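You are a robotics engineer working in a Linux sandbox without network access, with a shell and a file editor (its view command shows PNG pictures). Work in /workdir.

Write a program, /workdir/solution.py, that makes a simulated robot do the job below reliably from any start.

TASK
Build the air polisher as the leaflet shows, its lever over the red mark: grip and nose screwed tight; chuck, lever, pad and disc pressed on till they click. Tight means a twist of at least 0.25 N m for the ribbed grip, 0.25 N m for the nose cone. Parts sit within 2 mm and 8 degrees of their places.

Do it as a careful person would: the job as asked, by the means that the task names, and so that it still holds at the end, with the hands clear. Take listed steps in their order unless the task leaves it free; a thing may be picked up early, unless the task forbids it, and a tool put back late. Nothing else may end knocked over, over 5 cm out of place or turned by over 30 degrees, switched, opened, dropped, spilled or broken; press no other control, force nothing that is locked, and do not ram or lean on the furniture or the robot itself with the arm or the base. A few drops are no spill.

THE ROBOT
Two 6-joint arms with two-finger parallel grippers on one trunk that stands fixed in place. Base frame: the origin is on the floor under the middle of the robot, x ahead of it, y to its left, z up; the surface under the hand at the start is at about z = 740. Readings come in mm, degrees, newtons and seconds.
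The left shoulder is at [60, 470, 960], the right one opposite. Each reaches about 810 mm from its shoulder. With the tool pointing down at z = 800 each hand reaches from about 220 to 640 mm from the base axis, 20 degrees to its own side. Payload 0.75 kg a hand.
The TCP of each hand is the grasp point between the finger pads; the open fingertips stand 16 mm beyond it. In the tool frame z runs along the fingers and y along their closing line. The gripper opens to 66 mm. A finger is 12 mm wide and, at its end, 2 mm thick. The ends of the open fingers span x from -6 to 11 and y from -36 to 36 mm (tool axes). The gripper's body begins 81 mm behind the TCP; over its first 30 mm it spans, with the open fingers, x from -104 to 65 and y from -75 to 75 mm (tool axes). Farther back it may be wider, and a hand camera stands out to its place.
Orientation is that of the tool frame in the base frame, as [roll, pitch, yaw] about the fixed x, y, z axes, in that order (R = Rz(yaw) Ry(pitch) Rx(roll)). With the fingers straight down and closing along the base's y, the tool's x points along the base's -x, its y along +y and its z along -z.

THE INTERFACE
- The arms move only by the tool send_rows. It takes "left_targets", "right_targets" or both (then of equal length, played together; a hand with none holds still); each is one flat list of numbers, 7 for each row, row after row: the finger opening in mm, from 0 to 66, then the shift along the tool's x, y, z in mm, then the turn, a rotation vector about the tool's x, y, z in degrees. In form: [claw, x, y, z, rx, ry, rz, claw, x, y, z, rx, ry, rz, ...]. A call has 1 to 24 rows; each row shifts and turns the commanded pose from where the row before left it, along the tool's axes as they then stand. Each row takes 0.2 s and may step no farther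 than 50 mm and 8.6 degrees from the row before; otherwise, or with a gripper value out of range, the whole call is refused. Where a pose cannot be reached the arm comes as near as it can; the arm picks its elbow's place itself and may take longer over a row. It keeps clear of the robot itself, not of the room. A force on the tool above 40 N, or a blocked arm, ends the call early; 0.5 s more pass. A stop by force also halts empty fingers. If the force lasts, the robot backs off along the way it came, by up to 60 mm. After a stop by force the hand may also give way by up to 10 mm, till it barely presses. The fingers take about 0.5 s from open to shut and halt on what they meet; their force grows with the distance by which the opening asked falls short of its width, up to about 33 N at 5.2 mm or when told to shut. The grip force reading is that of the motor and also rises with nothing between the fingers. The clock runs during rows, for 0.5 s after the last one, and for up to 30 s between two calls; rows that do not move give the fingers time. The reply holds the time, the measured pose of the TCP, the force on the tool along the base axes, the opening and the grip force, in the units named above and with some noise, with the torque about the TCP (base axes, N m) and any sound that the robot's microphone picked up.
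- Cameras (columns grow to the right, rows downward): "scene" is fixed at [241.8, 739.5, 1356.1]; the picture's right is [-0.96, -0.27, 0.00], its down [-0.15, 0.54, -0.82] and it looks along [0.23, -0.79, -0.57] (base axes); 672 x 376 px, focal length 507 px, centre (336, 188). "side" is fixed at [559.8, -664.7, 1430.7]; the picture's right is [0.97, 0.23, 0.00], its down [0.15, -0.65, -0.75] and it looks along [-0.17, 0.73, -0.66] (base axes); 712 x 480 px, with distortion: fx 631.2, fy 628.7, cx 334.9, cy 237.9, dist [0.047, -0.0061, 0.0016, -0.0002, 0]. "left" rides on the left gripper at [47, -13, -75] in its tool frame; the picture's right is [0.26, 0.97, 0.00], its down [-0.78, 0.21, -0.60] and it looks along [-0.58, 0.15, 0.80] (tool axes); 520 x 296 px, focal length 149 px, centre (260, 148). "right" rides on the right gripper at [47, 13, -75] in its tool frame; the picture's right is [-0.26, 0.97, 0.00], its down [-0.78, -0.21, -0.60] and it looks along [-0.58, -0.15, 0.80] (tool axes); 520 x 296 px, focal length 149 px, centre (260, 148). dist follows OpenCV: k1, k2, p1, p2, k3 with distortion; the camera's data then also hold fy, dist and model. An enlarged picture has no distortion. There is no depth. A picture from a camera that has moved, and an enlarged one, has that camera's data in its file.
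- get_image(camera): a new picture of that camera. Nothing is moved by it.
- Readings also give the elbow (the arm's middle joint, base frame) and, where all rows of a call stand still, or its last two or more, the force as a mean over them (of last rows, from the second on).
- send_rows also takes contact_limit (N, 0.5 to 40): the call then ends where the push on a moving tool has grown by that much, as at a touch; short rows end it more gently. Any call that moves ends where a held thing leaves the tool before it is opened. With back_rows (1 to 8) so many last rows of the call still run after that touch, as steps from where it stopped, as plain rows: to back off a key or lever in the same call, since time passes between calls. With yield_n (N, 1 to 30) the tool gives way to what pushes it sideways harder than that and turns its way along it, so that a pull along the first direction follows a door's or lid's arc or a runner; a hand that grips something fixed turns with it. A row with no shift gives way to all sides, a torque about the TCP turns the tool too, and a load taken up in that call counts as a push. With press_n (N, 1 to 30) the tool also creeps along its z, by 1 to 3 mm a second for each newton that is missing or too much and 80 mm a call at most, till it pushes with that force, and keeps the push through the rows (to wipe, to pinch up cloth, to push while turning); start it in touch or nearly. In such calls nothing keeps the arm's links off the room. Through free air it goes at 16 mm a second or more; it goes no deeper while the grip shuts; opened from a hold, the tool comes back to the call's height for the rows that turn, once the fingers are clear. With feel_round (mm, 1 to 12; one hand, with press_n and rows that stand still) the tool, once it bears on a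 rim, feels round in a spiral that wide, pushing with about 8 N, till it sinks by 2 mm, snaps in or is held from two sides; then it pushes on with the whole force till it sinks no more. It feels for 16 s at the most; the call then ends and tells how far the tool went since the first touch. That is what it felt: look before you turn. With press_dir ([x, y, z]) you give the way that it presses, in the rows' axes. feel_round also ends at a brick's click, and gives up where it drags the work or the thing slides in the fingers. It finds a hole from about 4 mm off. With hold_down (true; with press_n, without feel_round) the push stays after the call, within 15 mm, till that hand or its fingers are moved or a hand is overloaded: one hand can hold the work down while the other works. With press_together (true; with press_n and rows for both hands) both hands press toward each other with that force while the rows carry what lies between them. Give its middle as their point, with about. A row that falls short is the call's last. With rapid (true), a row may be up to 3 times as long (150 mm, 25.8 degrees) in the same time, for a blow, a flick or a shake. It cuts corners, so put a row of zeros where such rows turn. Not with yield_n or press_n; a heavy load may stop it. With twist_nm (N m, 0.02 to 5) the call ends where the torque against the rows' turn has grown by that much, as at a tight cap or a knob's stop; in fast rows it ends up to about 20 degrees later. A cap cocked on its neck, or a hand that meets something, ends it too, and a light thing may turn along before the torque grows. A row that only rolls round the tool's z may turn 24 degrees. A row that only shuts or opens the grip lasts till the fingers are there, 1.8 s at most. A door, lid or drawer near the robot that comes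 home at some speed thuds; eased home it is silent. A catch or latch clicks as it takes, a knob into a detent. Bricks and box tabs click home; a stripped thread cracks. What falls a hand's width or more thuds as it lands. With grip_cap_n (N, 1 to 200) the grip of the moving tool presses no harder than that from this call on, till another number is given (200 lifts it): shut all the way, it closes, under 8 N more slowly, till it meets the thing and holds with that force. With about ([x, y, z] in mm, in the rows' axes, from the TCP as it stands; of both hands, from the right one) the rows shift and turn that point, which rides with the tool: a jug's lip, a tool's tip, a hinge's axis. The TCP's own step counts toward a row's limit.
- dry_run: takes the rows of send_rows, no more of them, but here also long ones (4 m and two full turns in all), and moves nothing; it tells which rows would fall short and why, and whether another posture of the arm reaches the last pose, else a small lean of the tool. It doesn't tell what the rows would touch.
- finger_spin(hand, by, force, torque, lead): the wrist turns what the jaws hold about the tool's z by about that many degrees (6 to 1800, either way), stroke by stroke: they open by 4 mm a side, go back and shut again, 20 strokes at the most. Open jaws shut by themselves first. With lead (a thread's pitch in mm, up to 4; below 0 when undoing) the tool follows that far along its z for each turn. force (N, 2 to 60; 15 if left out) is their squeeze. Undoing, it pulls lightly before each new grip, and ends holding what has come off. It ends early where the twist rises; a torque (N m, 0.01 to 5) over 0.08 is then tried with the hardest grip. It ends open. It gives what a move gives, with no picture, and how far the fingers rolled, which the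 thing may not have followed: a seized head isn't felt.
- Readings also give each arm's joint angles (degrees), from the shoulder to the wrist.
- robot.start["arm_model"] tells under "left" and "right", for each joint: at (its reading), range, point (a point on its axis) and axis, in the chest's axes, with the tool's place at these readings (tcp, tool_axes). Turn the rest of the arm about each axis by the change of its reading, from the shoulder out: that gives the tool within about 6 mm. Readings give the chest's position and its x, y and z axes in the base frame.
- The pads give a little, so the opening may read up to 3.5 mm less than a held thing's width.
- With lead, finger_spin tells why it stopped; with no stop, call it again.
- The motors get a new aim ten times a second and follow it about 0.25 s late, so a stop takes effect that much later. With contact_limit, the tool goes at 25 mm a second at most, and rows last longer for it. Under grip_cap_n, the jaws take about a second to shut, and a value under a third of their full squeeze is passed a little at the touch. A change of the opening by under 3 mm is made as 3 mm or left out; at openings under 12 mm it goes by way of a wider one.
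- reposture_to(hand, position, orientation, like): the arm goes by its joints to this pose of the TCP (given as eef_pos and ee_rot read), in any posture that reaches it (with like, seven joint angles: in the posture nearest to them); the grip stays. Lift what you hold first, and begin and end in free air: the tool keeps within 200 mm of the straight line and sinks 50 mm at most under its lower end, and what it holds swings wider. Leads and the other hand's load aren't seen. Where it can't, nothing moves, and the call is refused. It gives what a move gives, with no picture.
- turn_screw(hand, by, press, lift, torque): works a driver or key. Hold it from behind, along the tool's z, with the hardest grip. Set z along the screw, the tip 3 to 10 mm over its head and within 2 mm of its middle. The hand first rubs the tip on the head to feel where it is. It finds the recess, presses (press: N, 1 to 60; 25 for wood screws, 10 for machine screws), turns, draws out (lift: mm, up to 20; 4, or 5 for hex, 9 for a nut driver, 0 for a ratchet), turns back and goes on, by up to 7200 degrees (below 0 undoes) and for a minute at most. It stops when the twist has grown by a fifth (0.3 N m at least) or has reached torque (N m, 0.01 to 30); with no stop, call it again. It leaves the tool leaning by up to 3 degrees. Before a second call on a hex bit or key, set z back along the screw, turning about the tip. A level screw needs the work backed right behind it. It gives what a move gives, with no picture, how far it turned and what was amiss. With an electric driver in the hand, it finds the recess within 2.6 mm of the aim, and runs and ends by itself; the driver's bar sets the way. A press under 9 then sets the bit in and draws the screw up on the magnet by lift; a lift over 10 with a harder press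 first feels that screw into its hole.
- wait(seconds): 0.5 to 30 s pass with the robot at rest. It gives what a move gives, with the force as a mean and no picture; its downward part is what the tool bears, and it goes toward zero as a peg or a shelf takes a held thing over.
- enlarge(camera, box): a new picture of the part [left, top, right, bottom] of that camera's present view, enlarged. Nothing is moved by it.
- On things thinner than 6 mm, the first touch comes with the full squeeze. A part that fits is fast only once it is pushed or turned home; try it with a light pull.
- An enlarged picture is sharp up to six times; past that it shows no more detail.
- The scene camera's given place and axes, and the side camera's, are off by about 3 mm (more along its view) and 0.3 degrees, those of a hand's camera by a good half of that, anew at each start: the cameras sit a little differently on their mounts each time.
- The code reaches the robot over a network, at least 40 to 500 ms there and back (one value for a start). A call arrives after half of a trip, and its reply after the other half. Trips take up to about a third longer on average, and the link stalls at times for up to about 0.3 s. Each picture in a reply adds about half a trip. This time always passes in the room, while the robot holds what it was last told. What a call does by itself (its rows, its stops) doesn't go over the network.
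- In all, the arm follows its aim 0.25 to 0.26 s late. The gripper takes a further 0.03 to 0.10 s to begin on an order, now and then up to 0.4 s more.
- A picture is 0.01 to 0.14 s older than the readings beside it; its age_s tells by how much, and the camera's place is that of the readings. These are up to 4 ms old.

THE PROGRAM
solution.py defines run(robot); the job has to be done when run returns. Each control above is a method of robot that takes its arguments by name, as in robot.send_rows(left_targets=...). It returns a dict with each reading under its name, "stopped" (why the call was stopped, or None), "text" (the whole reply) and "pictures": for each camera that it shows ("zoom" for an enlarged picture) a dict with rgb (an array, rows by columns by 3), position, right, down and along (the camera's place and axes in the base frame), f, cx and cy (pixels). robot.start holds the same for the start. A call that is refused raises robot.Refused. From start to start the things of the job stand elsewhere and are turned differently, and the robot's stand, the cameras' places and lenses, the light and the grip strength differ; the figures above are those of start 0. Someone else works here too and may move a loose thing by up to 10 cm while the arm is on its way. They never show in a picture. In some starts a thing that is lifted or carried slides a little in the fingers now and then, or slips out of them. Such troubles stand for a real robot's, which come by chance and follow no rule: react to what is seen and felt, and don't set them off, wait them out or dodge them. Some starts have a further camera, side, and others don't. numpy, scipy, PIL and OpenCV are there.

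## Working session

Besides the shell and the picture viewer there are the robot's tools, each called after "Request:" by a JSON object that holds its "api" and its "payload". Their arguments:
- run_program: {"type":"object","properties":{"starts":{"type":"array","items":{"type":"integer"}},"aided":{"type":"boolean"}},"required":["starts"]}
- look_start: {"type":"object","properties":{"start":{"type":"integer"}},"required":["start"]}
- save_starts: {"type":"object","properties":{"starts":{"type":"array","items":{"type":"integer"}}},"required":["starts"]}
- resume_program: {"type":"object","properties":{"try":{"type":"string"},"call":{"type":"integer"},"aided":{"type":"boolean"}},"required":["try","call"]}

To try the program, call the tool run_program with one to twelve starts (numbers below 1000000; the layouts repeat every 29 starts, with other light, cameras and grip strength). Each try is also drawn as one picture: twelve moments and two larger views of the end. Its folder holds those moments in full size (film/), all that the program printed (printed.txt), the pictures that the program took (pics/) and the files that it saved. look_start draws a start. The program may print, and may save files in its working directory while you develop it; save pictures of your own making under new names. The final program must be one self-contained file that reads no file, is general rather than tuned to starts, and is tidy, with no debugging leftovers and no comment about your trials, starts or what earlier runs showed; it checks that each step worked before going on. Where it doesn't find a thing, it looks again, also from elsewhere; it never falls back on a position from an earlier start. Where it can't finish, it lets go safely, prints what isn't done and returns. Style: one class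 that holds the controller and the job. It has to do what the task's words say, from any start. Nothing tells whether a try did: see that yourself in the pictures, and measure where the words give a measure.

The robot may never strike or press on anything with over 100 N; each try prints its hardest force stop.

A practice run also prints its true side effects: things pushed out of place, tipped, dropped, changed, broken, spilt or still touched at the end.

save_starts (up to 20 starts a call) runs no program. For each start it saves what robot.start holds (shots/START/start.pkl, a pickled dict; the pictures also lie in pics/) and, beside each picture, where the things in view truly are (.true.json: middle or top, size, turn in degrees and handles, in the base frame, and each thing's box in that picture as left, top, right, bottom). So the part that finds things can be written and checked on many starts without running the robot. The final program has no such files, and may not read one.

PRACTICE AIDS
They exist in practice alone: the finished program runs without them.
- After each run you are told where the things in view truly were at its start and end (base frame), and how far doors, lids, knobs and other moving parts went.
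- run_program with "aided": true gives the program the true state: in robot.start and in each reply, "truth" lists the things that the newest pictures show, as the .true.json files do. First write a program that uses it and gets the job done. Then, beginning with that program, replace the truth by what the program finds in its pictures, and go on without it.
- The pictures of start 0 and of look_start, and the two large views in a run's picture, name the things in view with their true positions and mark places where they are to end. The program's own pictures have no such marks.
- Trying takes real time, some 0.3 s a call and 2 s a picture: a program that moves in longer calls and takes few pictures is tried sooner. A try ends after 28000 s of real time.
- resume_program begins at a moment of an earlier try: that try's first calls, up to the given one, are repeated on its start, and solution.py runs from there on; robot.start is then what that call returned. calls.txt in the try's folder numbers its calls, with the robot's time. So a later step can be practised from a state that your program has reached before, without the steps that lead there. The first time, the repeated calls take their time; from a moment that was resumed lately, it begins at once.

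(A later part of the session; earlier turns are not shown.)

```bash
cd /workdir && cat src/d_sight.py src/e_chain.py src/f_plan.py
```

```text
# ---------------------------------------------------------------- fitting shapes to pictures

BINS = 8


def frame(name, local, parent=None, form=None):
    """A rigid thing: its pose in its parent, and its shape if it has one."""
    return SimpleNamespace(name=name, local=local, parent=parent, form=form, slot=None, lost=False, strayed=False)


def world(thing):
    return thing.local if thing.parent is None else world(thing.parent) @ thing.local


def lineage(thing):
    return [] if thing is None else [thing] + lineage(thing.parent)


def middle(thing):
    return carry(world(thing), middle_of(thing.form))


def skin_of(thing):
    return carry(world(thing), thing.form.skin)


def top_of(thing):
    return skin_of(thing)[:, 2].max()


def level_spread(thing, shift, angle):
    """A covariance of a thing's pose, along the base axes and about its middle."""
    return spread(shift, angle, pose(middle_of(thing.form), world(thing)[:3, :3].T))


def among(thing, things):
    return any(thing is each for each in things)


def count_of(samples):
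    return sum(len(sample.points) for sample in samples)


def view_of(picture, camera):
    """A picture made ready for fitting: colour gradients, and edge strength by direction."""
    image = cv2.GaussianBlur(np.asarray(picture["rgb"], np.float32), (0, 0), 0.9)
    gx, gy = (cv2.Sobel(image, cv2.CV_32F, *order, scale=0.125) for order in ((1, 0), (0, 1)))
    xx, yy, xy = ((a * b).mean(axis=2) for a, b in ((gx, gx), (gy, gy), (gx, gy)))
    floor = 0.7 + 1.5 * np.sqrt(np.median(xx + yy)) + 0.012 * cv2.blur(image.mean(axis=2), (7, 7))
    tensor = np.dstack([xx - yy, 2 * xy]) / (floor ** 2)[..., None]
    return SimpleNamespace(camera=camera, f=float(picture["f"]), rgb=picture["rgb"], gx=gx, gy=gy, floor=floor,
                           centre=np.array([picture["cx"], picture["cy"]]) - 0.5, size=np.array(image.shape[1::-1]),
                           tensor=tensor, maps={})


def edge_maps(view, blur):
    """For each direction, how near each pixel is to an edge of that direction."""
    if blur not in view.maps:
        layers = []
        for angle in np.arange(BINS) * 2 * np.pi / BINS:
            along = view.tensor @ np.float32([np.cos(angle), np.sin(angle)])
            power = np.maximum(2.5 * along - 1.5 * np.linalg.norm(view.tensor, axis=2), 0)
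            layer = cv2.GaussianBlur(1 - 1 / np.sqrt(1 + 0.5 * power), (0, 0), blur)
            layers.append(layer - cv2.GaussianBlur(layer, (0, 0), 2 * blur + 3))
        view.maps[blur] = np.pad(np.array(layers) * np.hypot(1, blur / 1.5), ((0, 0), (1, 1), (1, 1)))
    return view.maps[blur]


def project(view, points):
    local = carry(inverse(world(view.camera)), points)
    return local[..., :2] / np.maximum(local[..., 2:], 1e-3) * view.f + view.centre, local[..., 2]


def ray_of(view, pixels):
    camera = world(view.camera)
    flat = (np.asarray(pixels, float) - view.centre) / view.f
    return camera[:3, 3], flat @ camera[:3, :2].T + camera[:3, 2]


def redness(view, point):
    """By what share of its brightness red exceeds green around a point."""
    red, green, blue = cv2.getRectSubPix(np.float32(view.rgb), (3, 3), tuple(project(view, point)[0])).mean(axis=(0, 1))
    return (red - green) / (red + green + blue + 1)


def visible_edges(view, things, covers, pitch=4.0, margin=0):
    """Samples, about pitch pixels apart, of those edges of the things that the view should show."""
    eye = world(view.camera)[:3, 3]
    samples = []
    for thing in things:
        place = world(thing)
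        points, tangents, outward, labels = outline_of(thing.form, carry(inverse(place), eye))
        pixels, depth = project(view, carry(place, points))
        length = np.linalg.norm(project(view, carry(place, points + tangents * SPACING))[0] - pixels, axis=1)
        keep = (depth > 20) & (pixels > 2 - margin).all(axis=1) & (pixels < view.size - 3 + margin).all(axis=1)
        keep &= np.diff(np.floor(np.cumsum(np.minimum(length, pitch)) / pitch), prepend=0) > 0
        keep = np.flatnonzero(keep)
        lifted = carry(place, points + 0.25 * outward)
        for cover in [thing] + [each for each in covers if each is not thing]:
            if len(keep):
                back = inverse(world(cover))
                keep = keep[~hides(cover.form, carry(back, lifted[keep]), carry(back, eye))]
        if len(keep):
            samples.append(SimpleNamespace(view=view, thing=thing, points=points[keep], tangents=tangents[keep],
                                           labels=labels[keep]))
    return samples


def linearise(sample, free):
    """Pixels, edge normals, depths, and how the pixels move with each free frame's twist."""
    view, place = sample.view, world(sample.thing)
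    camera = world(view.camera)
    points = carry(place, sample.points)
    pixels, depth = project(view, points)
    flat = (pixels - view.centre) / view.f
    gain = (camera[:3, :2].T[None] - flat[:, :, None] * camera[:3, 2]) * (view.f / depth)[:, None, None]
    along = unit(np.einsum("nij,nj->ni", gain, sample.tangents @ place[:3, :3].T))
    jacobian = np.zeros((len(points), 2, 6 * len(free)))
    carried, seeing = lineage(sample.thing), lineage(view.camera)
    for index, thing in enumerate(free):
        sign = among(thing, carried) - among(thing, seeing)
        if sign:
            axes = world(thing)
            local = gain @ axes[:3, :3]
            jacobian[:, :, 6 * index:6 * index + 3] = sign * local
            jacobian[:, :, 6 * index + 3:6 * index + 6] = sign * np.cross(carry(inverse(axes), points)[:, None], local)
    return pixels, along[:, ::-1] * (1, -1), depth, jacobian


def nearest_edges(view, pixels, normals, reach):
    """Along each normal: the offset of the likeliest edge in the picture and its strength (0 to 1)."""
    offsets = np.arange(-np.ceil(reach * 2 + 1.5), np.ceil(reach * 2 + 1.5) + 0.1, 0.5)
    tangents = normals[:, ::-1] * (1, -1)
    gx = gy = 0
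    for slide in (-1.2, 1.2):
        spots = (pixels + slide * tangents)[:, None] + offsets[:, None] * normals[:, None]
        u, v = np.float32(spots[..., 0]), np.float32(spots[..., 1])
        gx = gx + 0.5 * cv2.remap(view.gx, u, v, cv2.INTER_CUBIC)
        gy = gy + 0.5 * cv2.remap(view.gy, u, v, cv2.INTER_CUBIC)
    across = ((gx * normals[:, :1, None] + gy * normals[:, 1:, None]) ** 2).mean(axis=2)
    along = ((gx * tangents[:, :1, None] + gy * tangents[:, 1:, None]) ** 2).mean(axis=2)
    floor = cv2.remap(view.floor, u, v, cv2.INTER_LINEAR, borderMode=cv2.BORDER_REPLICATE)
    strength = 1 - 1 / np.sqrt(1 + 0.5 * np.maximum(across - 4 * along, 0) / floor ** 2)
    size = np.sqrt(across)
    before, middle, after = size[:, :-2], size[:, 1:-1], size[:, 2:]
    peak = (middle > before) & (middle >= after)
    exact = offsets[1:-1] + 0.25 * (before - after) / np.minimum(before - 2 * middle + after, -1e-9)
    strength = np.where(peak, strength[:, 1:-1], 0)
    best = np.argmax(strength * size[:, 1:-1] ** 0.25 * np.exp(-0.5 * (exact / reach) ** 2), axis=1)
    rows = np.arange(len(best))
    return np.where(strength[rows, best] > 0, exact[rows, best], 0), strength[rows, best]


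def nudge(free, twists):
    for thing, twist in zip(free, np.reshape(twists, (-1, 6))):
        thing.local = thing.local @ step_of(twist)


def edge_noise(view, depth):
    """Pixels by which one sample may be off; neighbours err together, which the factor allows for."""
    return 2.5 * np.hypot(0.35, 0.1 * view.f / depth)


def refine(samples, free, priors, cov, reaches):
    """Gauss-Newton on the free frames, from their priors and the edges; gives the joint covariance."""
    stiffness = np.linalg.inv(cov)
    for reach in reaches:
        offset = np.concatenate([twist_between(prior, thing.local) for prior, thing in zip(priors, free)])
        rows = [(np.zeros((0, len(offset))), np.zeros(0), np.zeros(0), np.zeros(0))]
        for sample in samples:
            pixels, normals, depth, jacobian = linearise(sample, free)
            width = np.maximum(reach, 0.2 * sample.view.f / np.median(depth))
            gap, strength = nearest_edges(sample.view, pixels, normals, width)
            rows.append((np.einsum("ni,nij->nj", normals, jacobian), gap,
                         strength / edge_noise(sample.view, depth) ** 2, np.full(len(gap), width)))
        slope, gap, trust, width = (np.concatenate(column) for column in zip(*rows))
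        change = np.zeros(len(offset))
        for _ in range(3):
            weight = trust / (1 + ((gap - slope @ change) / (0.9 * width)) ** 2) ** 2
            normal = stiffness + slope.T @ (slope * weight[:, None])
            change = np.linalg.solve(normal, slope.T @ (weight * gap) - stiffness @ offset)
        nudge(free, change)
    return np.linalg.inv(normal)


def agreement(samples):
    """Per sample: how well an edge in the picture bears it out (0 to 1)."""
    scores = [np.zeros(0)]
    for sample in samples:
        pixels, normals, depth, _ = linearise(sample, [])
        width = max(1.0, 0.3 * sample.view.f / np.median(depth))
        gap, strength = nearest_edges(sample.view, pixels, normals, width)
        scores.append(strength * np.exp(-0.5 * (gap / width) ** 2))
    return np.concatenate(scores)


def search(samples, free, cov, tries=3):
    """Moves the free frames to where the samples of one view fit best, within their uncertainty."""
    view = samples[0].view
    pixels, normals, _, jacobian = (np.concatenate(column) for column in zip(*(linearise(s, free) for s in samples)))
    every = slice(None, None, len(pixels) // 350 + 1)
    pixels, normals, jacobian = pixels[every], normals[every], jacobian[every]
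    bins = np.rint(np.arctan2(normals[:, 1], normals[:, 0]) / np.pi * BINS).astype(int) % BINS
    root = np.linalg.cholesky(cov)
    moves = (jacobian @ root).reshape(2 * len(pixels), -1)
    powers, modes = np.linalg.eigh(moves.T @ moves / len(pixels))
    modes, sizes = modes.T[powers > 0.16][::-1], np.sqrt(powers[powers > 0.16])[::-1]
    if not len(sizes):
        return
    moves = np.float32(moves @ modes.T)
    chance = np.random.default_rng(0)

    def merit(guesses, blur):
        spots = (np.float32(guesses) @ moves.T).reshape(len(guesses), -1, 2) + np.float32(pixels + 1.5)
        u, v = (np.clip(spots[..., k], 0, view.size[k] + 1).astype(np.int32) for k in (0, 1))
        return edge_maps(view, blur)[bins, v, u].mean(axis=1) - 0.002 * (guesses ** 2).sum(axis=1)

    blur = float(np.clip(np.rint(max(sizes[0] / 8, sizes[min(2, len(sizes) - 1)] / 3)), 2, 5))
    guesses = chance.standard_normal((5000, len(sizes))) * np.where(sizes > 0.5 * sizes[0], 1.6, 1.0)
    guesses[0] = 0
    guesses = guesses[np.argsort(-merit(guesses, blur))]
    priors, results = [thing.local for thing in free], []
    for _ in range(tries):
        best = guesses[0]
        guesses = guesses[np.linalg.norm((guesses - best) * sizes, axis=1) > 2.5 * blur]
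        for level in (blur, blur, 2.0, 2.0, 1.0, 1.0):
            crowd = best + chance.standard_normal((300, len(sizes))) * np.minimum(0.8 * level / sizes, 0.8)
            crowd[0] = best
            best = crowd[np.argsort(-merit(crowd, level))[:8]].mean(axis=0)
        nudge(free, root @ modes.T @ best)
        refine(samples, free, priors, cov, (3, 2, 1.5, 1))
        offset = np.concatenate([twist_between(prior, thing.local) for prior, thing in zip(priors, free)])
        doubt = 0.002 * (np.linalg.solve(root, offset) ** 2).sum()
        results.append((agreement(samples).mean() - doubt, [thing.local for thing in free]))
        for thing, prior in zip(free, priors):
            thing.local = prior
        if not len(guesses):
            break
    for thing, local in zip(free, max(results, key=lambda result: result[0])[1]):
        thing.local = local


def hidden_by(view, covers, height):
    """Where in a view the covers hide a level plane."""
    pixels = np.stack(np.meshgrid(*(np.arange(0, size, 2) for size in view.size)), axis=-1)
    eye, rays = ray_of(view, pixels.reshape(-1, 2))
    floor = eye + rays * (height - eye[2]) / np.minimum(rays[:, 2:], -0.05)
    backs = [inverse(world(cover)) for cover in covers]
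    mask = np.any([hides(cover.form, carry(back, floor), carry(back, eye)) for cover, back in zip(covers, backs)], axis=0)
    return cv2.resize(np.uint8(mask).reshape(pixels.shape[:2]), tuple(view.size.tolist()), interpolation=cv2.INTER_NEAREST)


def paper_in(view, fingers):
    """Where a view shows a leaflet: in the large patches, paler than wood, that run out of the picture or behind a finger."""
    red, _, blue = cv2.split(cv2.blur(np.float32(view.rgb), (3, 3)) + 1)
    wood = blue <= red * np.clip(1.25 * np.percentile((blue / red)[red >= np.median(red)], 20), 0.7, 0.85)
    pale = np.uint8(~wood & (blue > 1.4 * np.median(np.append(blue[wood], 90))))
    rim, mask = cv2.dilate(hidden_by(view, fingers, TABLE), np.ones((7, 7)), borderValue=1), np.zeros_like(pale)
    for patch in cv2.findContours(cv2.morphologyEx(pale, cv2.MORPH_OPEN, np.ones((7, 7))), cv2.RETR_EXTERNAL, cv2.CHAIN_APPROX_NONE)[0]:
        if cv2.contourArea(patch) > 300 and rim[patch[:, 0, 1], patch[:, 0, 0]].sum() > 15:
            cv2.fillConvexPoly(mask, cv2.convexHull(patch), 1)
    return cv2.dilate(mask, np.ones((7, 7)))


def blank_out(view, things, covers, height):
    """Wipes from a view the leaflets, the edges and outlines of known things, and all that the covers hide of a level plane."""
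    mask = hidden_by(view, covers, height) | paper_in(view, [cover for cover in covers if cover.name == "finger"])
    for sample in visible_edges(view, things, covers, pitch=1.0):
        mask[tuple(np.rint(linearise(sample, [])[0]).astype(int).T[::-1])] = 1
    for thing in things:
        skin = skin_of(thing)
        foot, depth = project(view, skin[skin[:, 2] < skin[:, 2].min() + 0.8])
        if depth.min() > 20 and thing.parent is None:
            cv2.polylines(mask, [cv2.convexHull(np.int32(np.rint(foot)))], True, 1, 2)
    mask = cv2.dilate(mask, np.ones((5, 5), np.uint8)) > 0
    view.tensor[mask], view.gx[mask], view.gy[mask], view.maps = 0, 0, 0, {}


def merits_of(view, things, shifts, blur):
    """How well a view bears things out, for each of many shifts."""
    back, samples = inverse(world(view.camera)), visible_edges(view, things, things, margin=1000)
    if not samples:
        return np.zeros(len(shifts))
    points = np.concatenate([carry(back @ world(sample.thing), sample.points) for sample in samples])
    normals = np.concatenate([linearise(sample, [])[1] for sample in samples])
    every, moved = slice(None, None, len(points) // 200 + 1), np.float32(shifts @ back[:3, :3].T)
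    bins = np.rint(np.arctan2(normals[every, 1], normals[every, 0]) / np.pi * BINS).astype(int) % BINS
    x, y, z = (moved[:, None, k] + np.float32(points[every, k]) for k in range(3))
    gain = np.float32(view.f) / np.maximum(z, 1)
    u, v = (np.clip(each * gain + np.float32(view.centre[k] + 1.5), 0, view.size[k] + 1).astype(np.int32)
            for k, each in enumerate((x, y)))
    return edge_maps(view, blur)[bins, v, u].mean(axis=1)


def scan(views, root, things, centre, radius, yaws, keep=4, rest=np.eye(4), floor=None):
    """Likely poses of a frame with its things, in a resting pose within a radius of the centre, or on the floor there."""
    scale = views[0].f / max(project(views[0], centre)[1], 80)
    blur = float(np.clip(np.rint(radius * scale / 60), 1, 3))
    stride = 1.3 * blur / scale
    ticks = np.arange(-radius, radius + stride, stride)
    shifts = np.stack(np.meshgrid(ticks, ticks, [0.0]), axis=-1).reshape(-1, 3)
    shifts = shifts[np.linalg.norm(shifts, axis=1) <= radius]
    if floor is not None:
        shifts[:, 2] = floor(centre + shifts) - centre[2]
    kept, parent, merits = root.local, np.eye(4) if root.parent is None else world(root.parent), []
    for yaw in yaws:
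        root.local = inverse(parent) @ pose(centre, yaw=yaw) @ rest
        merits.append(sum(merits_of(view, things, shifts, blur) for view in views))
    root.local, merits, found = kept, np.array(merits), []
    for _ in range(keep):
        row, column = np.unravel_index(np.argmax(merits), merits.shape)
        found.append(pose(centre + shifts[column], yaw=yaws[row]) @ rest)
        merits[np.ix_(abs(wrap(yaws - yaws[row])) < 15 * DEG, np.linalg.norm(shifts - shifts[column], axis=1) < 4 * stride)] = -1
    return found


# ---------------------------------------------------------------- arm kinematics

JOINTS = [0, 1, 3, 4, 5, 6]
WRIST = (0, 0, -200)
REACH = 598.0


def chain_of(start, hand):
    """The arm's joint axes in the base frame, at the angles that its model gives."""
    model, chest = start["arm_model"][hand], pose(start["chest position"], square(np.transpose(start["chest axes"])))
    return SimpleNamespace(
        angles=np.array(model["at"])[JOINTS] * DEG, limits=np.array(model["range"])[JOINTS] * DEG,
        points=carry(chest, np.array(model["point"])[JOINTS]), axes=unit(np.array(model["axis"])[JOINTS] @ chest[:3, :3].T),
        tool=chest @ pose(model["tcp"], square(np.transpose(model["tool_axes"]))))


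def forward(chain, angles):
    """The tool's pose, and the twist along its own axes for a turn of each joint."""
    place, axes, points = np.eye(4), [], []
    for axis, point, change in zip(chain.axes, chain.points, angles - chain.angles):
        axes.append(place[:3, :3] @ axis)
        points.append(carry(place, point))
        rotation = turn(axis * change)
        place = place @ pose(point - rotation @ point, rotation)
    place = place @ chain.tool
    shifts = np.cross(axes, place[:3, 3] - np.array(points))
    return place, np.vstack([(shifts @ place[:3, :3]).T, (np.array(axes) @ place[:3, :3]).T])


def backward(chain, target, angles):
    """Joint angles for a pose, from nearby ones, and by how many mm they miss it."""
    scale = np.array([1, 1, 1, 200, 200, 200])
    for _ in range(40):
        place, jacobian = forward(chain, angles)
        gap, slope = twist_between(place, target) * scale, jacobian * scale[:, None]
        if np.linalg.norm(gap) < 0.005:
            break
        change = np.linalg.solve(slope.T @ slope + 4 * np.eye(6), slope.T @ gap)
        angles = angles + change * min(1, 0.4 / np.abs(change).max())
    return angles, np.linalg.norm(gap)


# ---------------------------------------------------------------- the steps of the leaflet

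OPEN = 66.0
ROOMS = (20, 9)
TIP = np.array([3.5, 0, 12.5])
PAD = np.array([2.5, 0, 7.0])
HEEL = np.array([7.2, 0, 16.0])
AXIS, PIN_HOLE = (0, 0, 0), (20, 0, 0)
PIN_TOP, SHAFT_TOP = ("pin", (0, 0, 70)), ("rotor", (0, 0, 91))


def step(name, width, spot, held_at, base, seat, mates, **options):
    """One part's way into the polisher.

    The jaws take it by width, with their spot at its point held_at. It ends at seat on the part base.
    On the way each mate, (its point, another part, that part's point), has to meet. The options:
    keyed     its turn matters
    flat      the jaws have to close along its y
    higher    other points to hold it at, where the hand lacks room
    spare     height and width (along its x) of a hold from which it can be passed to the other hand
    squeeze   the cap on the grip of a soft part
    aside     from where it comes down beside the assembly
    let_go    how high over its seat it is released
    screwed   it has to be turned till tight
    pressed   it has to click: where the fingertips push on it, and how far apart
    """
    usual = dict(keyed=False, flat=False, higher=[], spare=(held_at[2], width), squeeze=None, aside=None, let_go=0.7,
                 screwed=False, pressed=None)
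    return SimpleNamespace(name=name, width=width, spot=spot, held_at=np.array(held_at, float), base=base,
                           seat=seat if np.ndim(seat) == 2 else pose(seat), mates=mates, **{**usual, **options})


def vane_step(index):
    slot = pose(yaw=index * np.pi / 2)
    return step(f"vane {index + 1}", 3, TIP, (-3.4, 0, 36), "rotor", slot @ pose((-10.2, 0, 0)),
                [(AXIS, "rotor", carry(slot, (-11.5, 0, 40)))],
                keyed=True, flat=True, spare=(10, 9.2), aside=(-10, 0, 0), let_go=13)


STEPS = {each.name: each for each in [
    step("tail", 47.8, TIP, (0, 0, 23), "fixture", (0, 0, 32), [((0, 0, -22), "fixture", (0, 0, 28))],
         keyed=True, spare=(7, 55.8)),
    step("lower bearing", 22, TIP, (0, 0, 10), "tail", (0, 0, 27), [(AXIS, "tail", (0, 0, 31))], spare=(4, 22)),
    step("ring", 56.4, TIP, (0, 0, 6.6), "tail", (0, 0, 15), [(AXIS, "tail", (0, 0, 31))]),
    step("pin", 5, PAD, (0, 0, 48), "tail", (20, 0, 17), [(AXIS, "tail", (20, 0, 31))], higher=[(0, 0, 60)], spare=(18, 5)),
    step("lower plate", 47.8, TIP, (0, 0, 6.6), "tail", (0, 0, 31),
         [(PIN_HOLE, *PIN_TOP), (AXIS, "lower bearing", (0, 0, 12))], keyed=True),
    step("rotor", 8, PAD, (0, 0, 66), "tail", (0, 0, 39), [((0, 0, -11), "lower bearing", (0, 0, 12))], spare=(22, 29.8)),
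    step("cylinder", 47.8, PAD, (0, 0, 30), "tail", (0, 0, 39), [(PIN_HOLE, *PIN_TOP), ((-0.7, 0, 0), "rotor", (0, 0, 40))],
         keyed=True, spare=(13, 47.8)),
    *map(vane_step, range(4)),
    step("upper plate", 47.8, TIP, (0, 0, 6.6), "tail", (0, 0, 79), [(PIN_HOLE, *PIN_TOP)], keyed=True),
    step("upper bearing", 22, TIP, (0, 0, 10), "tail", (0, 0, 79), [(AXIS, *SHAFT_TOP), (AXIS, "upper plate", (0, 0, 8))],
         spare=(4, 22), let_go=4),
    step("spacer", 16, TIP, (0, 0, 11), "tail", (0, 0, 91), [(AXIS, *SHAFT_TOP)], spare=(4, 16), let_go=2),
    step("grip", 56.4, PAD, (0, 0, 65), "tail", (0, 0, 23), [(AXIS, "upper plate", (0, 0, 8))],
         spare=(30, 56.4), let_go=4.5, screwed=True),
    step("nose", 56.4, TIP, (0, 0, 19), "tail", (0, 0, 88), [((0, 0, 5), "spacer", (0, 0, 16)), (AXIS, "grip", (0, 0, 76))],
         spare=(16, 56.4), let_go=4.5, screwed=True),
    step("lever", 12.8, PAD, (-3, 0, 34), "fixture", (-36, 0, 47), [((0, 0, -12), "tail", (-36, 0, 15))],
         keyed=True, flat=True, higher=[(-5.2, 0, 47), (-7.5, 0, 60)], spare=(7, 4), aside=(-10, 0, 0), let_go=1.2,
         pressed=((-8.8, 0, 67.7), 4)),
    step("chuck", 19.8, PAD, (0, 0, 22), "tail", (0, 0, 119), [(AXIS, "nose", (0, 0, 42))],
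         spare=(6, 18), let_go=1.2, pressed=((0, 0, 27), 11)),
    step("pad", 46, TIP, (0, 0, 17), "chuck", (0, 0, 27), [((0, 0, -12), "chuck", (0, 0, 27))],
         spare=(4, 16), squeeze=5, let_go=1.2, pressed=((0, 0, 20), 16)),
    step("disc", 50.8, TIP, (0, 0, 6), "pad", (0, 0, 20), [((0, 0, -5), "pad", (0, 0, 20))],
         spare=(4, 50.8), let_go=1.2, pressed=((0, 0, 8), 16)),
]}


def hold_of(plan, axes, **changes):
    """A step with a way to hold its part: grasp is the tool's pose in the part's frame, room how far the jaws open past it."""
    hold = SimpleNamespace(**{"passing": False, "troubles": 0, "cost": 0.0, "room": 20, **vars(plan), **changes})
    hold.grasp, hold.opening = pose(hold.held_at - axes @ hold.spot, axes), min(OPEN, hold.width + hold.room)
    return hold


def usual_holds(plan, arm):
    """The holds from which a part can be put in."""
    azimuths = np.array((0, 180)[:1 + plan.name.startswith("vane")] if plan.flat else range(0, 360, 10)) * DEG
    return [hold_of(plan, leaning(azimuth, lean * DEG), arm=arm, held_at=np.multiply(point, (np.cos(azimuth), 1, 1)),
                    room=room, cost=((lean - 30) / 15) ** 2 + 2 * rank + 6 * (room < 20))
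            for azimuth, lean, (rank, point), room in product(azimuths, range(20, 46, 5), enumerate([plan.held_at, *plan.higher]), ROOMS)]


def spare_holds(plan, arm, place):
    """Holds from any side, for a part at a pose; the other hand has to take it from them."""
    azimuths = np.arange(0, 360, 15) * DEG + (0 if plan.flat else np.arctan2(place[2, 1], place[2, 0]))
    return [hold_of(plan, leaning(azimuth, lean * DEG) @ turn(UP * roll), arm=arm, passing=True, spot=spot, room=room,
                    held_at=np.array(point, float), width=plan.width if plan.flat and abs(np.sin(azimuth)) < 0.5 else plan.spare[1],
                    cost=2 * (spot is TIP) + 3 * (room < 20) + 8 * plan.flat * abs(np.sin(2 * azimuth)) + 30 * (rank > 0))
            for azimuth, lean, roll, spot, room in product(azimuths, range(15, 180, 15), (0, np.pi), (PAD, TIP), ROOMS)
            for rank, point in enumerate([UP * plan.spare[0], *plan.higher]) if not plan.flat or abs(np.sin(2 * azimuth)) < 0.6]


def lengthwise_holds(plan, arm, form):
    """Holds by both ends of a short part; they only serve to move it."""
    return [hold_of(plan, turn(UP * azimuth * DEG) @ turn((side * np.pi / 2, 0, 0)), arm=arm, passing=True, spot=TIP, cost=35.0,
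                    held_at=middle_of(form) * UP, width=length, room=12)
            for azimuth, side in product(range(0, 360, 10), (-1, 1)) if (length := np.ptp(form.skin[:, 2])) < OPEN - 12]


def cheapest(holds, surcharge):
    """The hold whose cost and surcharge are least together; None where all are infinite."""
    best, least = None, np.inf
    for hold in sorted(holds, key=lambda hold: hold.cost):
        if hold.cost < least and (total := hold.cost + surcharge(hold)) < least:
            best, least = hold, total
    return best and SimpleNamespace(**{**vars(best), "cost": least})
```

```bash
cd /workdir && sed -n 1,440p src/g_robot.py
```

```text
# ---------------------------------------------------------------- controller and job

SIDES = {"left": 1, "right": -1}
SEEN = 0.25
FAINT = 0.16
AROUND = np.arange(0, 360, 6) * DEG
LEVEL = spread((40, 40, 0.3), (0.03, 0.03, 20))
PLAY = spread(0.5, 0.25)
BAND_TOP = np.array([0.13, 0.5, 0.5, 0.15, -0.15, 0.1]) * DEG
HALF_BAND = np.array([0.13, 0.83, 0.33, 0.12, 0.12, 0.15]) * DEG
LOAD_SHARE = np.array([0, 0.0125, 0, 0, 0, 0])
JITTER = np.array([0.05, 0.14, 0.22, 0.1, 0.2, 0.1]) * DEG
CREEP = np.array([0.06, 0.3, 0.25, 0.15, 0.2, 0.15]) * DEG
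STIFFNESS = np.array([3.0, 4.5, 6.0, 3.0, 3.5, 3.0]) * 1000 / DEG
LEAST_BEND = 14 * DEG
TRIES = 14
TWIST = 0.42
PITCH = 1.5
DRAG_DRIFT = np.array([0.01, 0.15, 0.08, 0.05, 0.05, 0.02, 0.01, 0.08, 0.03, 0.01, 0.01, 0.01, 0, 0, 0]) * DEG


class Polisher:
    """Keeps track of arms and parts, steers the arms, and builds the polisher. A step that does not work raises RuntimeError."""

    def __init__(self, robot):
        self.robot, self.reply, self.chance = robot, robot.start, np.random.default_rng(0)
        self.cov, self.tracked, self.things = np.zeros((0, 0)), [], {}
        self.clicked, self.tried, self.sightings = False, [], []
        self.arms = {hand: self.make_arm(hand) for hand in SIDES}

    # ------------------------------------------------------------ what is known, and how well

    def make_arm(self, hand):
        start = self.robot.start
        chain, read = chain_of(start, hand), read_pose(start, hand)
        mount = inverse(read) @ picture_pose(start["pictures"][hand])
        base = frame("base", np.eye(4))
        tool = frame("tool", read, base)
        arm = SimpleNamespace(
            hand=hand, side=SIDES[hand], chain=chain, base=base, tool=tool, camera=frame("camera", mount, tool), mount=mount,
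            lens={key: start["pictures"][hand][key] for key in ("f", "cx", "cy")}, size=start["pictures"][hand]["rgb"].shape[1::-1],
            fingers=[frame("finger", np.eye(4), tool, finger_body(side)) for side in (-1, 1)],
            palm=frame("palm", np.eye(4), tool, HAND), shoulder=chain.points[1],
            angles=chain.angles, offsets=np.zeros(6), play=np.eye(4), slot=None, width=OPEN, claw=OPEN, aim=read,
            held=None, hold=None)
        self.forget_lags(arm)
        self.doubt(arm, np.eye(6) * (2 * DEG) ** 2)
        self.doubt(base, spread(2.0, 0.1, pose(arm.shoulder)))
        self.doubt(tool, PLAY)
        self.doubt(arm.camera, spread(1.8, 0.2))
        self.tracked += [base, arm.camera]
        self.note(arm, read, start)
        return arm

    def doubt(self, thing, cov):
        """Replaces what is known about how far a thing may be off."""
        if thing.slot is None:
            thing.slot = slice(len(self.cov), len(self.cov) + 6)
            self.cov = np.pad(self.cov, (0, 6))
        self.cov[thing.slot] = self.cov[:, thing.slot] = 0
        self.cov[thing.slot, thing.slot] = cov

    def loosen(self, thing, cov, keep=1.0):
        """Adds to the doubt about a thing, of whose present error only a share is kept."""
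        self.cov[thing.slot] *= keep
        self.cov[:, thing.slot] *= keep
        self.cov[thing.slot, thing.slot] += cov

    def add(self, name, kind, local, parent, cov):
        thing = self.things[name] = frame(name, local, parent, SHAPES[kind])
        thing.kind = kind
        self.tracked.append(thing)
        self.doubt(thing, cov)
        return thing

    def hand_over(self, thing, parent, cov, place=None):
        """Makes a thing part of another from now on."""
        place = world(thing) if place is None else place
        thing.parent, thing.local = parent, place if parent is None else inverse(world(parent)) @ place
        self.doubt(thing, cov)

    def note(self, arm, read, reply=None):
        """Takes in a reading. The play between reading and truth is forgotten as the joints move."""
        rough = arm.angles if reply is None else np.array(reply[arm.hand + "_joint angles"])[JOINTS] * DEG
        angles = backward(arm.chain, read, rough)[0]
        keep = np.exp(-np.abs(angles - arm.angles).sum() / (40 * DEG))
        self.loosen(arm.tool, (1 - keep ** 2) * PLAY, keep)
        arm.angles, arm.play = angles, step_of(keep * twist_between(np.eye(4), arm.play))
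        arm.tool.local = forward(arm.chain, angles + arm.offsets)[0] @ arm.play
        if reply is not None:
            arm.width = reply[arm.hand + "_grip_width"]
            for finger, side in zip(arm.fingers, (-1, 1)):
                finger.local = pose((0, side * arm.width / 2, 0))

    def linkage(self, free):
        """How the free frames' twists follow from all unknowns."""
        link = np.zeros((len(free), 6, len(self.cov)))
        for rows, thing in zip(link, free):
            rows[:, thing.slot] = np.eye(6)
            for arm in self.arms.values():
                if thing is arm.tool:
                    rows[:, arm.slot] = forward(arm.chain, arm.angles + arm.offsets)[1]
        return link.reshape(-1, len(self.cov))

    def absorb(self, free, priors, link, posterior):
        """Passes the outcome of a fit on to all unknowns."""
        prior = link @ self.cov @ link.T
        gain = np.linalg.solve(prior, link @ self.cov).T
        change = gain @ np.concatenate([twist_between(first, thing.local) for first, thing in zip(priors, free)])
        self.cov -= gain @ (prior - posterior) @ gain.T
        self.cov = (self.cov + self.cov.T) / 2
        for thing in self.tracked:
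            if not among(thing, free):
                nudge([thing], change[thing.slot])
        for arm in self.arms.values():
            arm.offsets = arm.offsets + change[arm.slot]
            rigid = forward(arm.chain, arm.angles + arm.offsets)[0]
            if not among(arm.tool, free):
                arm.tool.local = rigid @ arm.play @ step_of(change[arm.tool.slot])
            arm.play = inverse(rigid) @ arm.tool.local

    def memory(self):
        return (self.cov.copy(), [(thing, thing.parent, thing.local) for thing in self.tracked],
                [(arm, arm.offsets, arm.play, arm.tool.local) for arm in self.arms.values()])

    def recall(self, memory):
        self.cov = memory[0].copy()
        for thing, parent, local in memory[1]:
            thing.parent, thing.local = parent, local
        for arm, offsets, play, local in memory[2]:
            arm.offsets, arm.play, arm.tool.local = offsets, play, local

    def known(self, but=None):
        return [thing for thing in self.things.values() if thing is not but and not thing.lost]

    def standing_on(self, base, but=None):
        return [thing for thing in self.things.values() if among(base, lineage(thing)) and thing is not but]

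    def stack(self, but=None):
        return self.standing_on(self.things["fixture"], but)

    def floor_at(self, points):
        """The height of the table, or of the board or the fixture's plate that lies there."""
        heights = TABLE
        for name, half, top in (("left board", (105, 100), 0), ("right board", (105, 100), 0), ("fixture", (44, 50), 8)):
            place = world(self.things[name])
            heights = np.maximum(heights, (place[2, 3] + top) * (abs(carry(inverse(place), points)[..., :2]) < half).all(axis=-1))
        return heights

    # ------------------------------------------------------------ looking

    def call(self, control, **arguments):
        try:
            reply = getattr(self.robot, control)(**arguments)
        except self.robot.Refused as refusal:
            raise RuntimeError(f"{control} was refused: {refusal}") from refusal
        heard = " ".join(line for line in reply["text"].split("\n") if line.startswith("heard"))
        self.clicked = (self.clicked or "snap" in heard or "click" in heard) and "pop" not in heard
        return reply

    def look(self, arm, point, span):
        """A view from a hand's camera, enlarged till it is about span mm high around a point."""
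        local = carry(inverse(world(arm.camera)), point)
        depth, size = max(local[2], 20), np.array(arm.size, float)
        half = size / 2 / np.clip(size[1] * depth ** 2 / (arm.lens["f"] * span * np.hypot(depth, local[1])), 1.05, 6)
        centre = np.clip(local[:2] / depth * arm.lens["f"] + (arm.lens["cx"], arm.lens["cy"]), half, size - half)
        box = np.clip(np.concatenate([centre - half, centre + half]), 0, np.tile(size, 2))
        picture = self.call("enlarge", camera=arm.hand, box=box.round(2).tolist())["pictures"]["zoom"]
        self.note(arm, picture_pose(picture) @ inverse(arm.mount))
        return view_of(picture, arm.camera)

    def both_look(self, arm, point, span):
        return [self.look(eye, point, span) for eye in (arm, self.other(arm))]

    def hands_in(self, view):
        return [each for arm in self.arms.values() for each in arm.fingers + [arm.palm] * (view.camera is not arm.camera)]

    def covers(self, view):
        return self.hands_in(view) + self.known()

    def fit(self, view, things, seek=True, covers=None, begin=None):
        """Fits things to a view and gives how well they agree with it; where they are not seen, nothing is changed.

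        With begin, the fit sets out from that pose of the first thing, however far it is from what was known.
        """
        covers = self.covers(view) if covers is None else covers
        samples = visible_edges(view, things, covers)
        if count_of(samples) < 12:
            return 0.0
        free = []
        for each in lineage(view.camera) + [each for sample in samples for each in lineage(sample.thing)]:
            if each.slot is not None and not among(each, free):
                free.append(each)
        link, priors = self.linkage(free), [thing.local for thing in free]
        prior = link @ self.cov @ link.T
        if begin is not None:
            things[0].local = begin
        if seek:
            search(samples, free, prior)
        else:
            refine(samples, free, priors, prior, (4, 3, 2, 1.5))
        samples = visible_edges(view, [sample.thing for sample in samples], covers)
        posterior = refine(samples, free, priors, prior, (1.5, 1, 1))
        score = agreement(samples).mean() if count_of(samples) >= 12 else 0.0
        if score >= SEEN:
            self.absorb(free, priors, link, posterior)
        else:
            for thing, first in zip(free, priors):
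                thing.local = first
        return score

    def weigh(self, views, things, seek=True, handicap=0.0):
        """Fits things to the views in turn. Gives the best and the least view's agreement, that of all edges, and what is then known."""
        score = max([self.fit(view, things, seek) for view in views])
        each = [agreement(visible_edges(view, things, self.covers(view))) for view in views]
        edges = np.concatenate(each)
        return SimpleNamespace(score=score, mean=edges.sum() / (len(edges) + 1), evidence=(edges - 0.15 - handicap).sum(),
                               least=min((seen.sum() + 3) / (len(seen) + 10) for seen in each), count=len(edges),
                               memory=self.memory())

    def adopt(self, outcomes):
        best = max(outcomes, key=lambda outcome: (outcome.score >= SEEN, outcome.least > FAINT, outcome.evidence))
        self.recall(best.memory)
        return best

    def refit(self, views, things, loose, wide, good):
        """Fits things to views, in either order; where they agree less than well, tries whether a frame is off by far more."""
        before, outcomes = self.memory(), []
        for widen in (0, 1):
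            for order in [views, views[::-1]][:len(views)]:
                self.recall(before)
                self.loosen(loose, wide * widen)
                outcomes.append(self.weigh(order, things, handicap=0.04 * widen))
            if max(outcome.mean for outcome in outcomes) >= good:
                break
        return self.adopt(outcomes).score

    def pick_guess(self, views, root, guesses, cov, seek=False):
        """Fits a thing, with all that stands on it, from the guessed pose that the views bear out best."""
        before, outcomes = self.memory(), []
        for guess in guesses:
            self.recall(before)
            self.hand_over(root, root.parent, cov, guess)
            outcomes.append(self.weigh(views, self.standing_on(root), seek))
        return self.adopt(outcomes)

    def locate(self, view, root, centre, radius, yaws=AROUND):
        """Looks for a thing, with all that stands on it, anywhere within a radius."""
        before = self.memory()
        guesses = scan([view], root, self.standing_on(root), centre, radius, yaws)
        found = self.pick_guess([view], root, guesses, LEVEL).score >= SEEN
        if not found:
            self.recall(before)
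        return found

    def find(self, arm, root, span, radius, yaws=AROUND):
        """Locates a thing from where the hand is, else from other sides. Gives the view, and what was known before it."""
        centre = world(root)[:3, 3]
        for swerve in (None, 0, 30, -30):
            if swerve is not None:
                self.watch(arm, centre + UP * 150, 150, swerve * DEG)
            view, before = self.look(arm, centre - (radius / 5, 0, 0), span), self.memory()
            if self.locate(view, root, centre, radius, yaws):
                return view, before
        raise RuntimeError(f"the {root.name} is not to be seen")

    def calibrate(self, arm):
        """Finds how the camera sits on its mount, from the fingers in its picture."""
        edges = [frame("finger", np.eye(4), finger, finger_edges(side)) for finger, side in zip(arm.fingers, (-1, 1))]
        self.fit(self.look(arm, carry(world(arm.tool), (-12, 0, -5)), 90), edges, covers=[])

    def survey(self):
        """Finds the two boards and the fixture between them, and how the arms stand to each other."""
        self.things, (left, right) = {}, self.arms.values()
        for arm in (left, right):
            self.park(arm)
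            self.calibrate(arm)
            board = self.add(arm.hand + " board", "board", pose((450, arm.side * 190, TABLE + BOARD_TOP)), None, LEVEL)
            for name, (kind, x, y, z, yaw) in BOARDS[arm.hand].items():
                self.add(name, kind, pose((x, y, z), yaw=yaw * DEG), board, spread((0.6, 0.6, 0.15), (0.2, 0.2, 1)))
            self.find(arm, board, 400, 150)
        centre = np.mean([self.things[hand + " board"].local[:3, 3] for hand in SIDES], axis=0) + (30, 0, -BOARD_TOP)
        fixture = self.add("fixture", "fixture", pose(centre), None, LEVEL)
        for arm in (left, right):
            self.watch(arm, centre + UP * 90, 150)
        view, _ = self.find(left, fixture, 260, 120)
        ends = [redness(view, carry(world(fixture), (x, 0, 8))) for x in (-37, 37)]
        if ends[1] > ends[0]:
            self.pick_guess([view], fixture, [world(fixture) @ pose(yaw=np.pi)], LEVEL)
        view, before = self.find(right, fixture, 220, 70, yaw_of(world(fixture)) + np.arange(-16, 17, 4) * DEG)
        seen = inverse(world(view.camera)) @ world(fixture)
        self.recall(before)
        if self.fit(view, [fixture], seek=False, begin=world(view.camera) @ seen) < SEEN:
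            raise RuntimeError("the two hands do not agree on where the fixture is")
        for view in self.both_look(left, world(fixture)[:3, 3], 200):
            self.fit(view, self.known())
        return True

    # ------------------------------------------------------------ moving

    def take_reply(self, reply):
        self.reply = reply
        for arm in self.arms.values():
            self.note(arm, read_pose(reply, arm.hand), reply)
        return reply

    def send(self, arm, aims, **options):
        """Plays commanded poses, one a row; the rows are rounded as the robot rounds them."""
        rows = []
        for aim in aims:
            twist = twist_between(arm.aim, aim)
            pieces = int(max(np.linalg.norm(twist[:3]) / 48, np.linalg.norm(twist[3:]) / (8.4 * DEG))) + 1
            for left in range(pieces, 0, -1):
                twist = twist_between(arm.aim, between(arm.aim, aim, 1 / left))
                shift, angle = twist[:3].round(1), (twist[3:] / DEG).round(2)
                arm.aim = arm.aim @ pose(shift, turn(angle * DEG))
                rows.append([float(arm.claw), *shift.tolist(), *angle.tolist()])
        for first in range(0, len(rows), 24):
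            self.take_reply(self.call("send_rows", **{arm.hand + "_targets": sum(rows[first:first + 24], [])}, **options))
            if self.reply["stopped"]:
                for each in self.arms.values():
                    each.aim = read_pose(self.reply, each.hand)
                raise RuntimeError(self.reply["stopped"])
            if "out of reach" in self.reply["text"]:
                self.restate(arm)
                raise RuntimeError(f"the {arm.hand} arm cannot go that way")
        return self.reply

    def restate(self, arm):
        """Commands the present pose outright, since rows that fall short leave the command unknown."""
        arm.aim = self.aim_at(arm, arm.angles, 0)
        angles = Rotation.from_matrix(arm.aim[:3, :3]).as_euler("xyz", degrees=True)
        self.take_reply(self.call("reposture_to", hand=arm.hand, position=arm.aim[:3, 3].tolist(), orientation=angles.tolist(),
                                  like=self.reply[arm.hand + "_joint angles"]))

    def angles_for(self, arm, target, near=None):
        """The joint readings at which the tool truly has a pose."""
        near = arm.angles if near is None else near
        angles, miss = backward(arm.chain, inverse(arm.base.local) @ target @ inverse(arm.play), near + arm.offsets)
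        return angles - arm.offsets, miss

    def lag_model(self, arm, angles, ways):
        """By how much each joint trails its command, as a usual value and as rows that weigh arm.drag.

        Friction holds a joint within a band; one that moves is at the band's edge (way 1 or -1).
        arm.drag holds how middle and half width of the bands differ from the usual, and the small
        turn by which the motors' aim falls short of the command.
        """
        half = HALF_BAND + LOAD_SHARE * angles
        short = np.linalg.inv(forward(arm.chain, angles)[1])[:, 3:]
        return BAND_TOP + (ways - 1) * half, np.hstack([np.eye(6), np.eye(6) * ways, short])

    def lags(self, arm, angles, ways):
        usual, rows = self.lag_model(arm, angles, ways)
        return usual + rows @ arm.drag

    def aim_at(self, arm, angles, ways):
        return forward(arm.chain, angles + self.lags(arm, angles, ways))[0]

    def forget_lags(self, arm):
        arm.drag, arm.drag_cov = np.zeros(15), np.diag((3 * DRAG_DRIFT) ** 2)

    def forget_turn(self, arm):
        arm.drag[12:] = arm.drag_cov[12:] = arm.drag_cov[:, 12:] = 0
        arm.drag_cov[12:, 12:] = np.eye(3) * (0.22 * DEG) ** 2

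    def learn_lags(self, arm, before, ways):
        """Kalman update of the friction bands after a move through free air."""
        lag, moved = backward(arm.chain, arm.aim, arm.angles)[0] - arm.angles, arm.angles - before
        low, high = self.lags(arm, arm.angles, -1), self.lags(arm, arm.angles, 1)
        ways = np.where(lag > high, 1, np.where(lag < low, -1, np.where(moved * ways > CREEP, ways, 0)))
        usual, rows = self.lag_model(arm, arm.angles, ways)
        noise = np.diag((JITTER + (ways == 0) * HALF_BAND * (3, 10, 3, 0.6, 0.6, 0.6)) ** 2)
        arm.drag_cov += np.diag(DRAG_DRIFT ** 2) * (0.02 + min(1, np.abs(moved).max()))
        gain = arm.drag_cov @ rows.T @ np.linalg.inv(rows @ arm.drag_cov @ rows.T + noise)
        arm.drag += gain @ (lag - usual - rows @ arm.drag)
        arm.drag_cov -= gain @ rows @ arm.drag_cov
        arm.drag_cov = (arm.drag_cov + arm.drag_cov.T) / 2
        arm.drag[6:12] = np.maximum(arm.drag[6:12], -0.7 * HALF_BAND)

    def follow(self, arm, path, slack=12.0, free=True, **options):
        """Moves through joint angles, one set a row; each command leads by its joint's friction, built up by slack mm a row."""
        before, ways, aims = arm.angles, np.zeros(6), []
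        self.forget_turn(arm)
        for angles, ahead in zip([before, *path], path):
            ways = np.where(np.abs(ahead - angles) * len(path) > 0.05 * DEG, np.sign(ahead - angles), ways)
            aims = aims or ramp(arm.aim, self.aim_at(arm, before, ways), slack)
            aims.append(self.aim_at(arm, ahead, ways))
        self.send(arm, aims, **options)
        if free:
            self.learn_lags(arm, before, ways)

    def trace(self, arm, poses, **options):
        path = [arm.angles]
        for place in poses:
            angles, miss = self.angles_for(arm, place, path[-1])
            if miss > 3 or angles[4] < min(LEAST_BEND - 5 * DEG, arm.angles[4] - DEG):
                raise RuntimeError(f"a place is out of the {arm.hand} arm's reach")
            path.append(angles)
        self.follow(arm, path[1:], **options)

    def glide(self, arm, target, pace=25.0, **options):
        """Moves the tool straight to a true pose, easing in and out; pace is in mm a row."""
        start = world(arm.tool)
        twist = twist_between(start, target)
        count = int(1.5 * max(np.linalg.norm(twist[:3]) / pace, np.linalg.norm(twist[3:]) / (6 * DEG))) + 2
        self.trace(arm, [between(start, target, share) for share in eased(count)], **options)

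    def slope(self, arm, point):
        """How a point of the tool moves for a turn of each joint."""
        jacobian = forward(arm.chain, arm.angles + arm.offsets)[1]
        return world(arm.tool)[:3, :3] @ (jacobian[:3] + np.cross(jacobian[3:].T, point).T)

    def slant(self, arm, point):
        """The line along which the shoulder, whose friction is least sure, lifts a point by 1 mm."""
        line = self.slope(arm, point)[:, 1]
        return line / line[2]

    def steer(self, arm, point, goal, pace=2.0, free=True, **options):
        """Takes a point of the tool a short way to a goal by shifts alone, since every turn shakes the wrist.

        Each row is the shift that does best on a sample of the friction bands that are thought possible.
        """
        before, slope = arm.angles, self.slope(arm, point)
        weights = np.eye(3) + np.outer(UP, UP * 0.35 - self.slant(arm, point))
        lead = np.linalg.inv(forward(arm.chain, before)[1])[:, :3] @ arm.aim[:3, :3].T
        lag = backward(arm.chain, arm.aim, before)[0] - before
        drags = arm.drag + self.chance.standard_normal((32, 15)) @ np.linalg.cholesky(arm.drag_cov + 1e-10 * np.eye(15)).T
        low, high = (usual + drags @ rows.T for usual, rows in (self.lag_model(arm, before, way) for way in (-1, 1)))
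        low, high = np.minimum(low, lag), np.maximum(high, lag)
        gap, moved, shift, aims = goal - carry(world(arm.tool), point), np.zeros((32, 6)), np.zeros(3), []
        count = int(np.linalg.norm(gap) / pace) + 1
        for row in range(count):
            last, rough = shift, self.chance.normal(0, 0.25, (32, 3)) @ lead.T
            for width, stretch in ((2 + pace, 0), (1.5, 9), (1.5, 0), (0.5, 0), (0.2, 0)):
                trials = self.chance.normal(0, width, (200, 3)) + self.chance.normal(0, stretch, (200, 1)) * unit(slope[:, 1])
                shifts = shift + trials * (np.arange(200) > 0)[:, None]
                commands = (lag + shifts @ lead.T)[:, None] + rough
                outcomes = np.clip(moved, commands - high, commands - low)
                misses = (outcomes @ slope.T - gap * (row + 1) / count) @ weights
```

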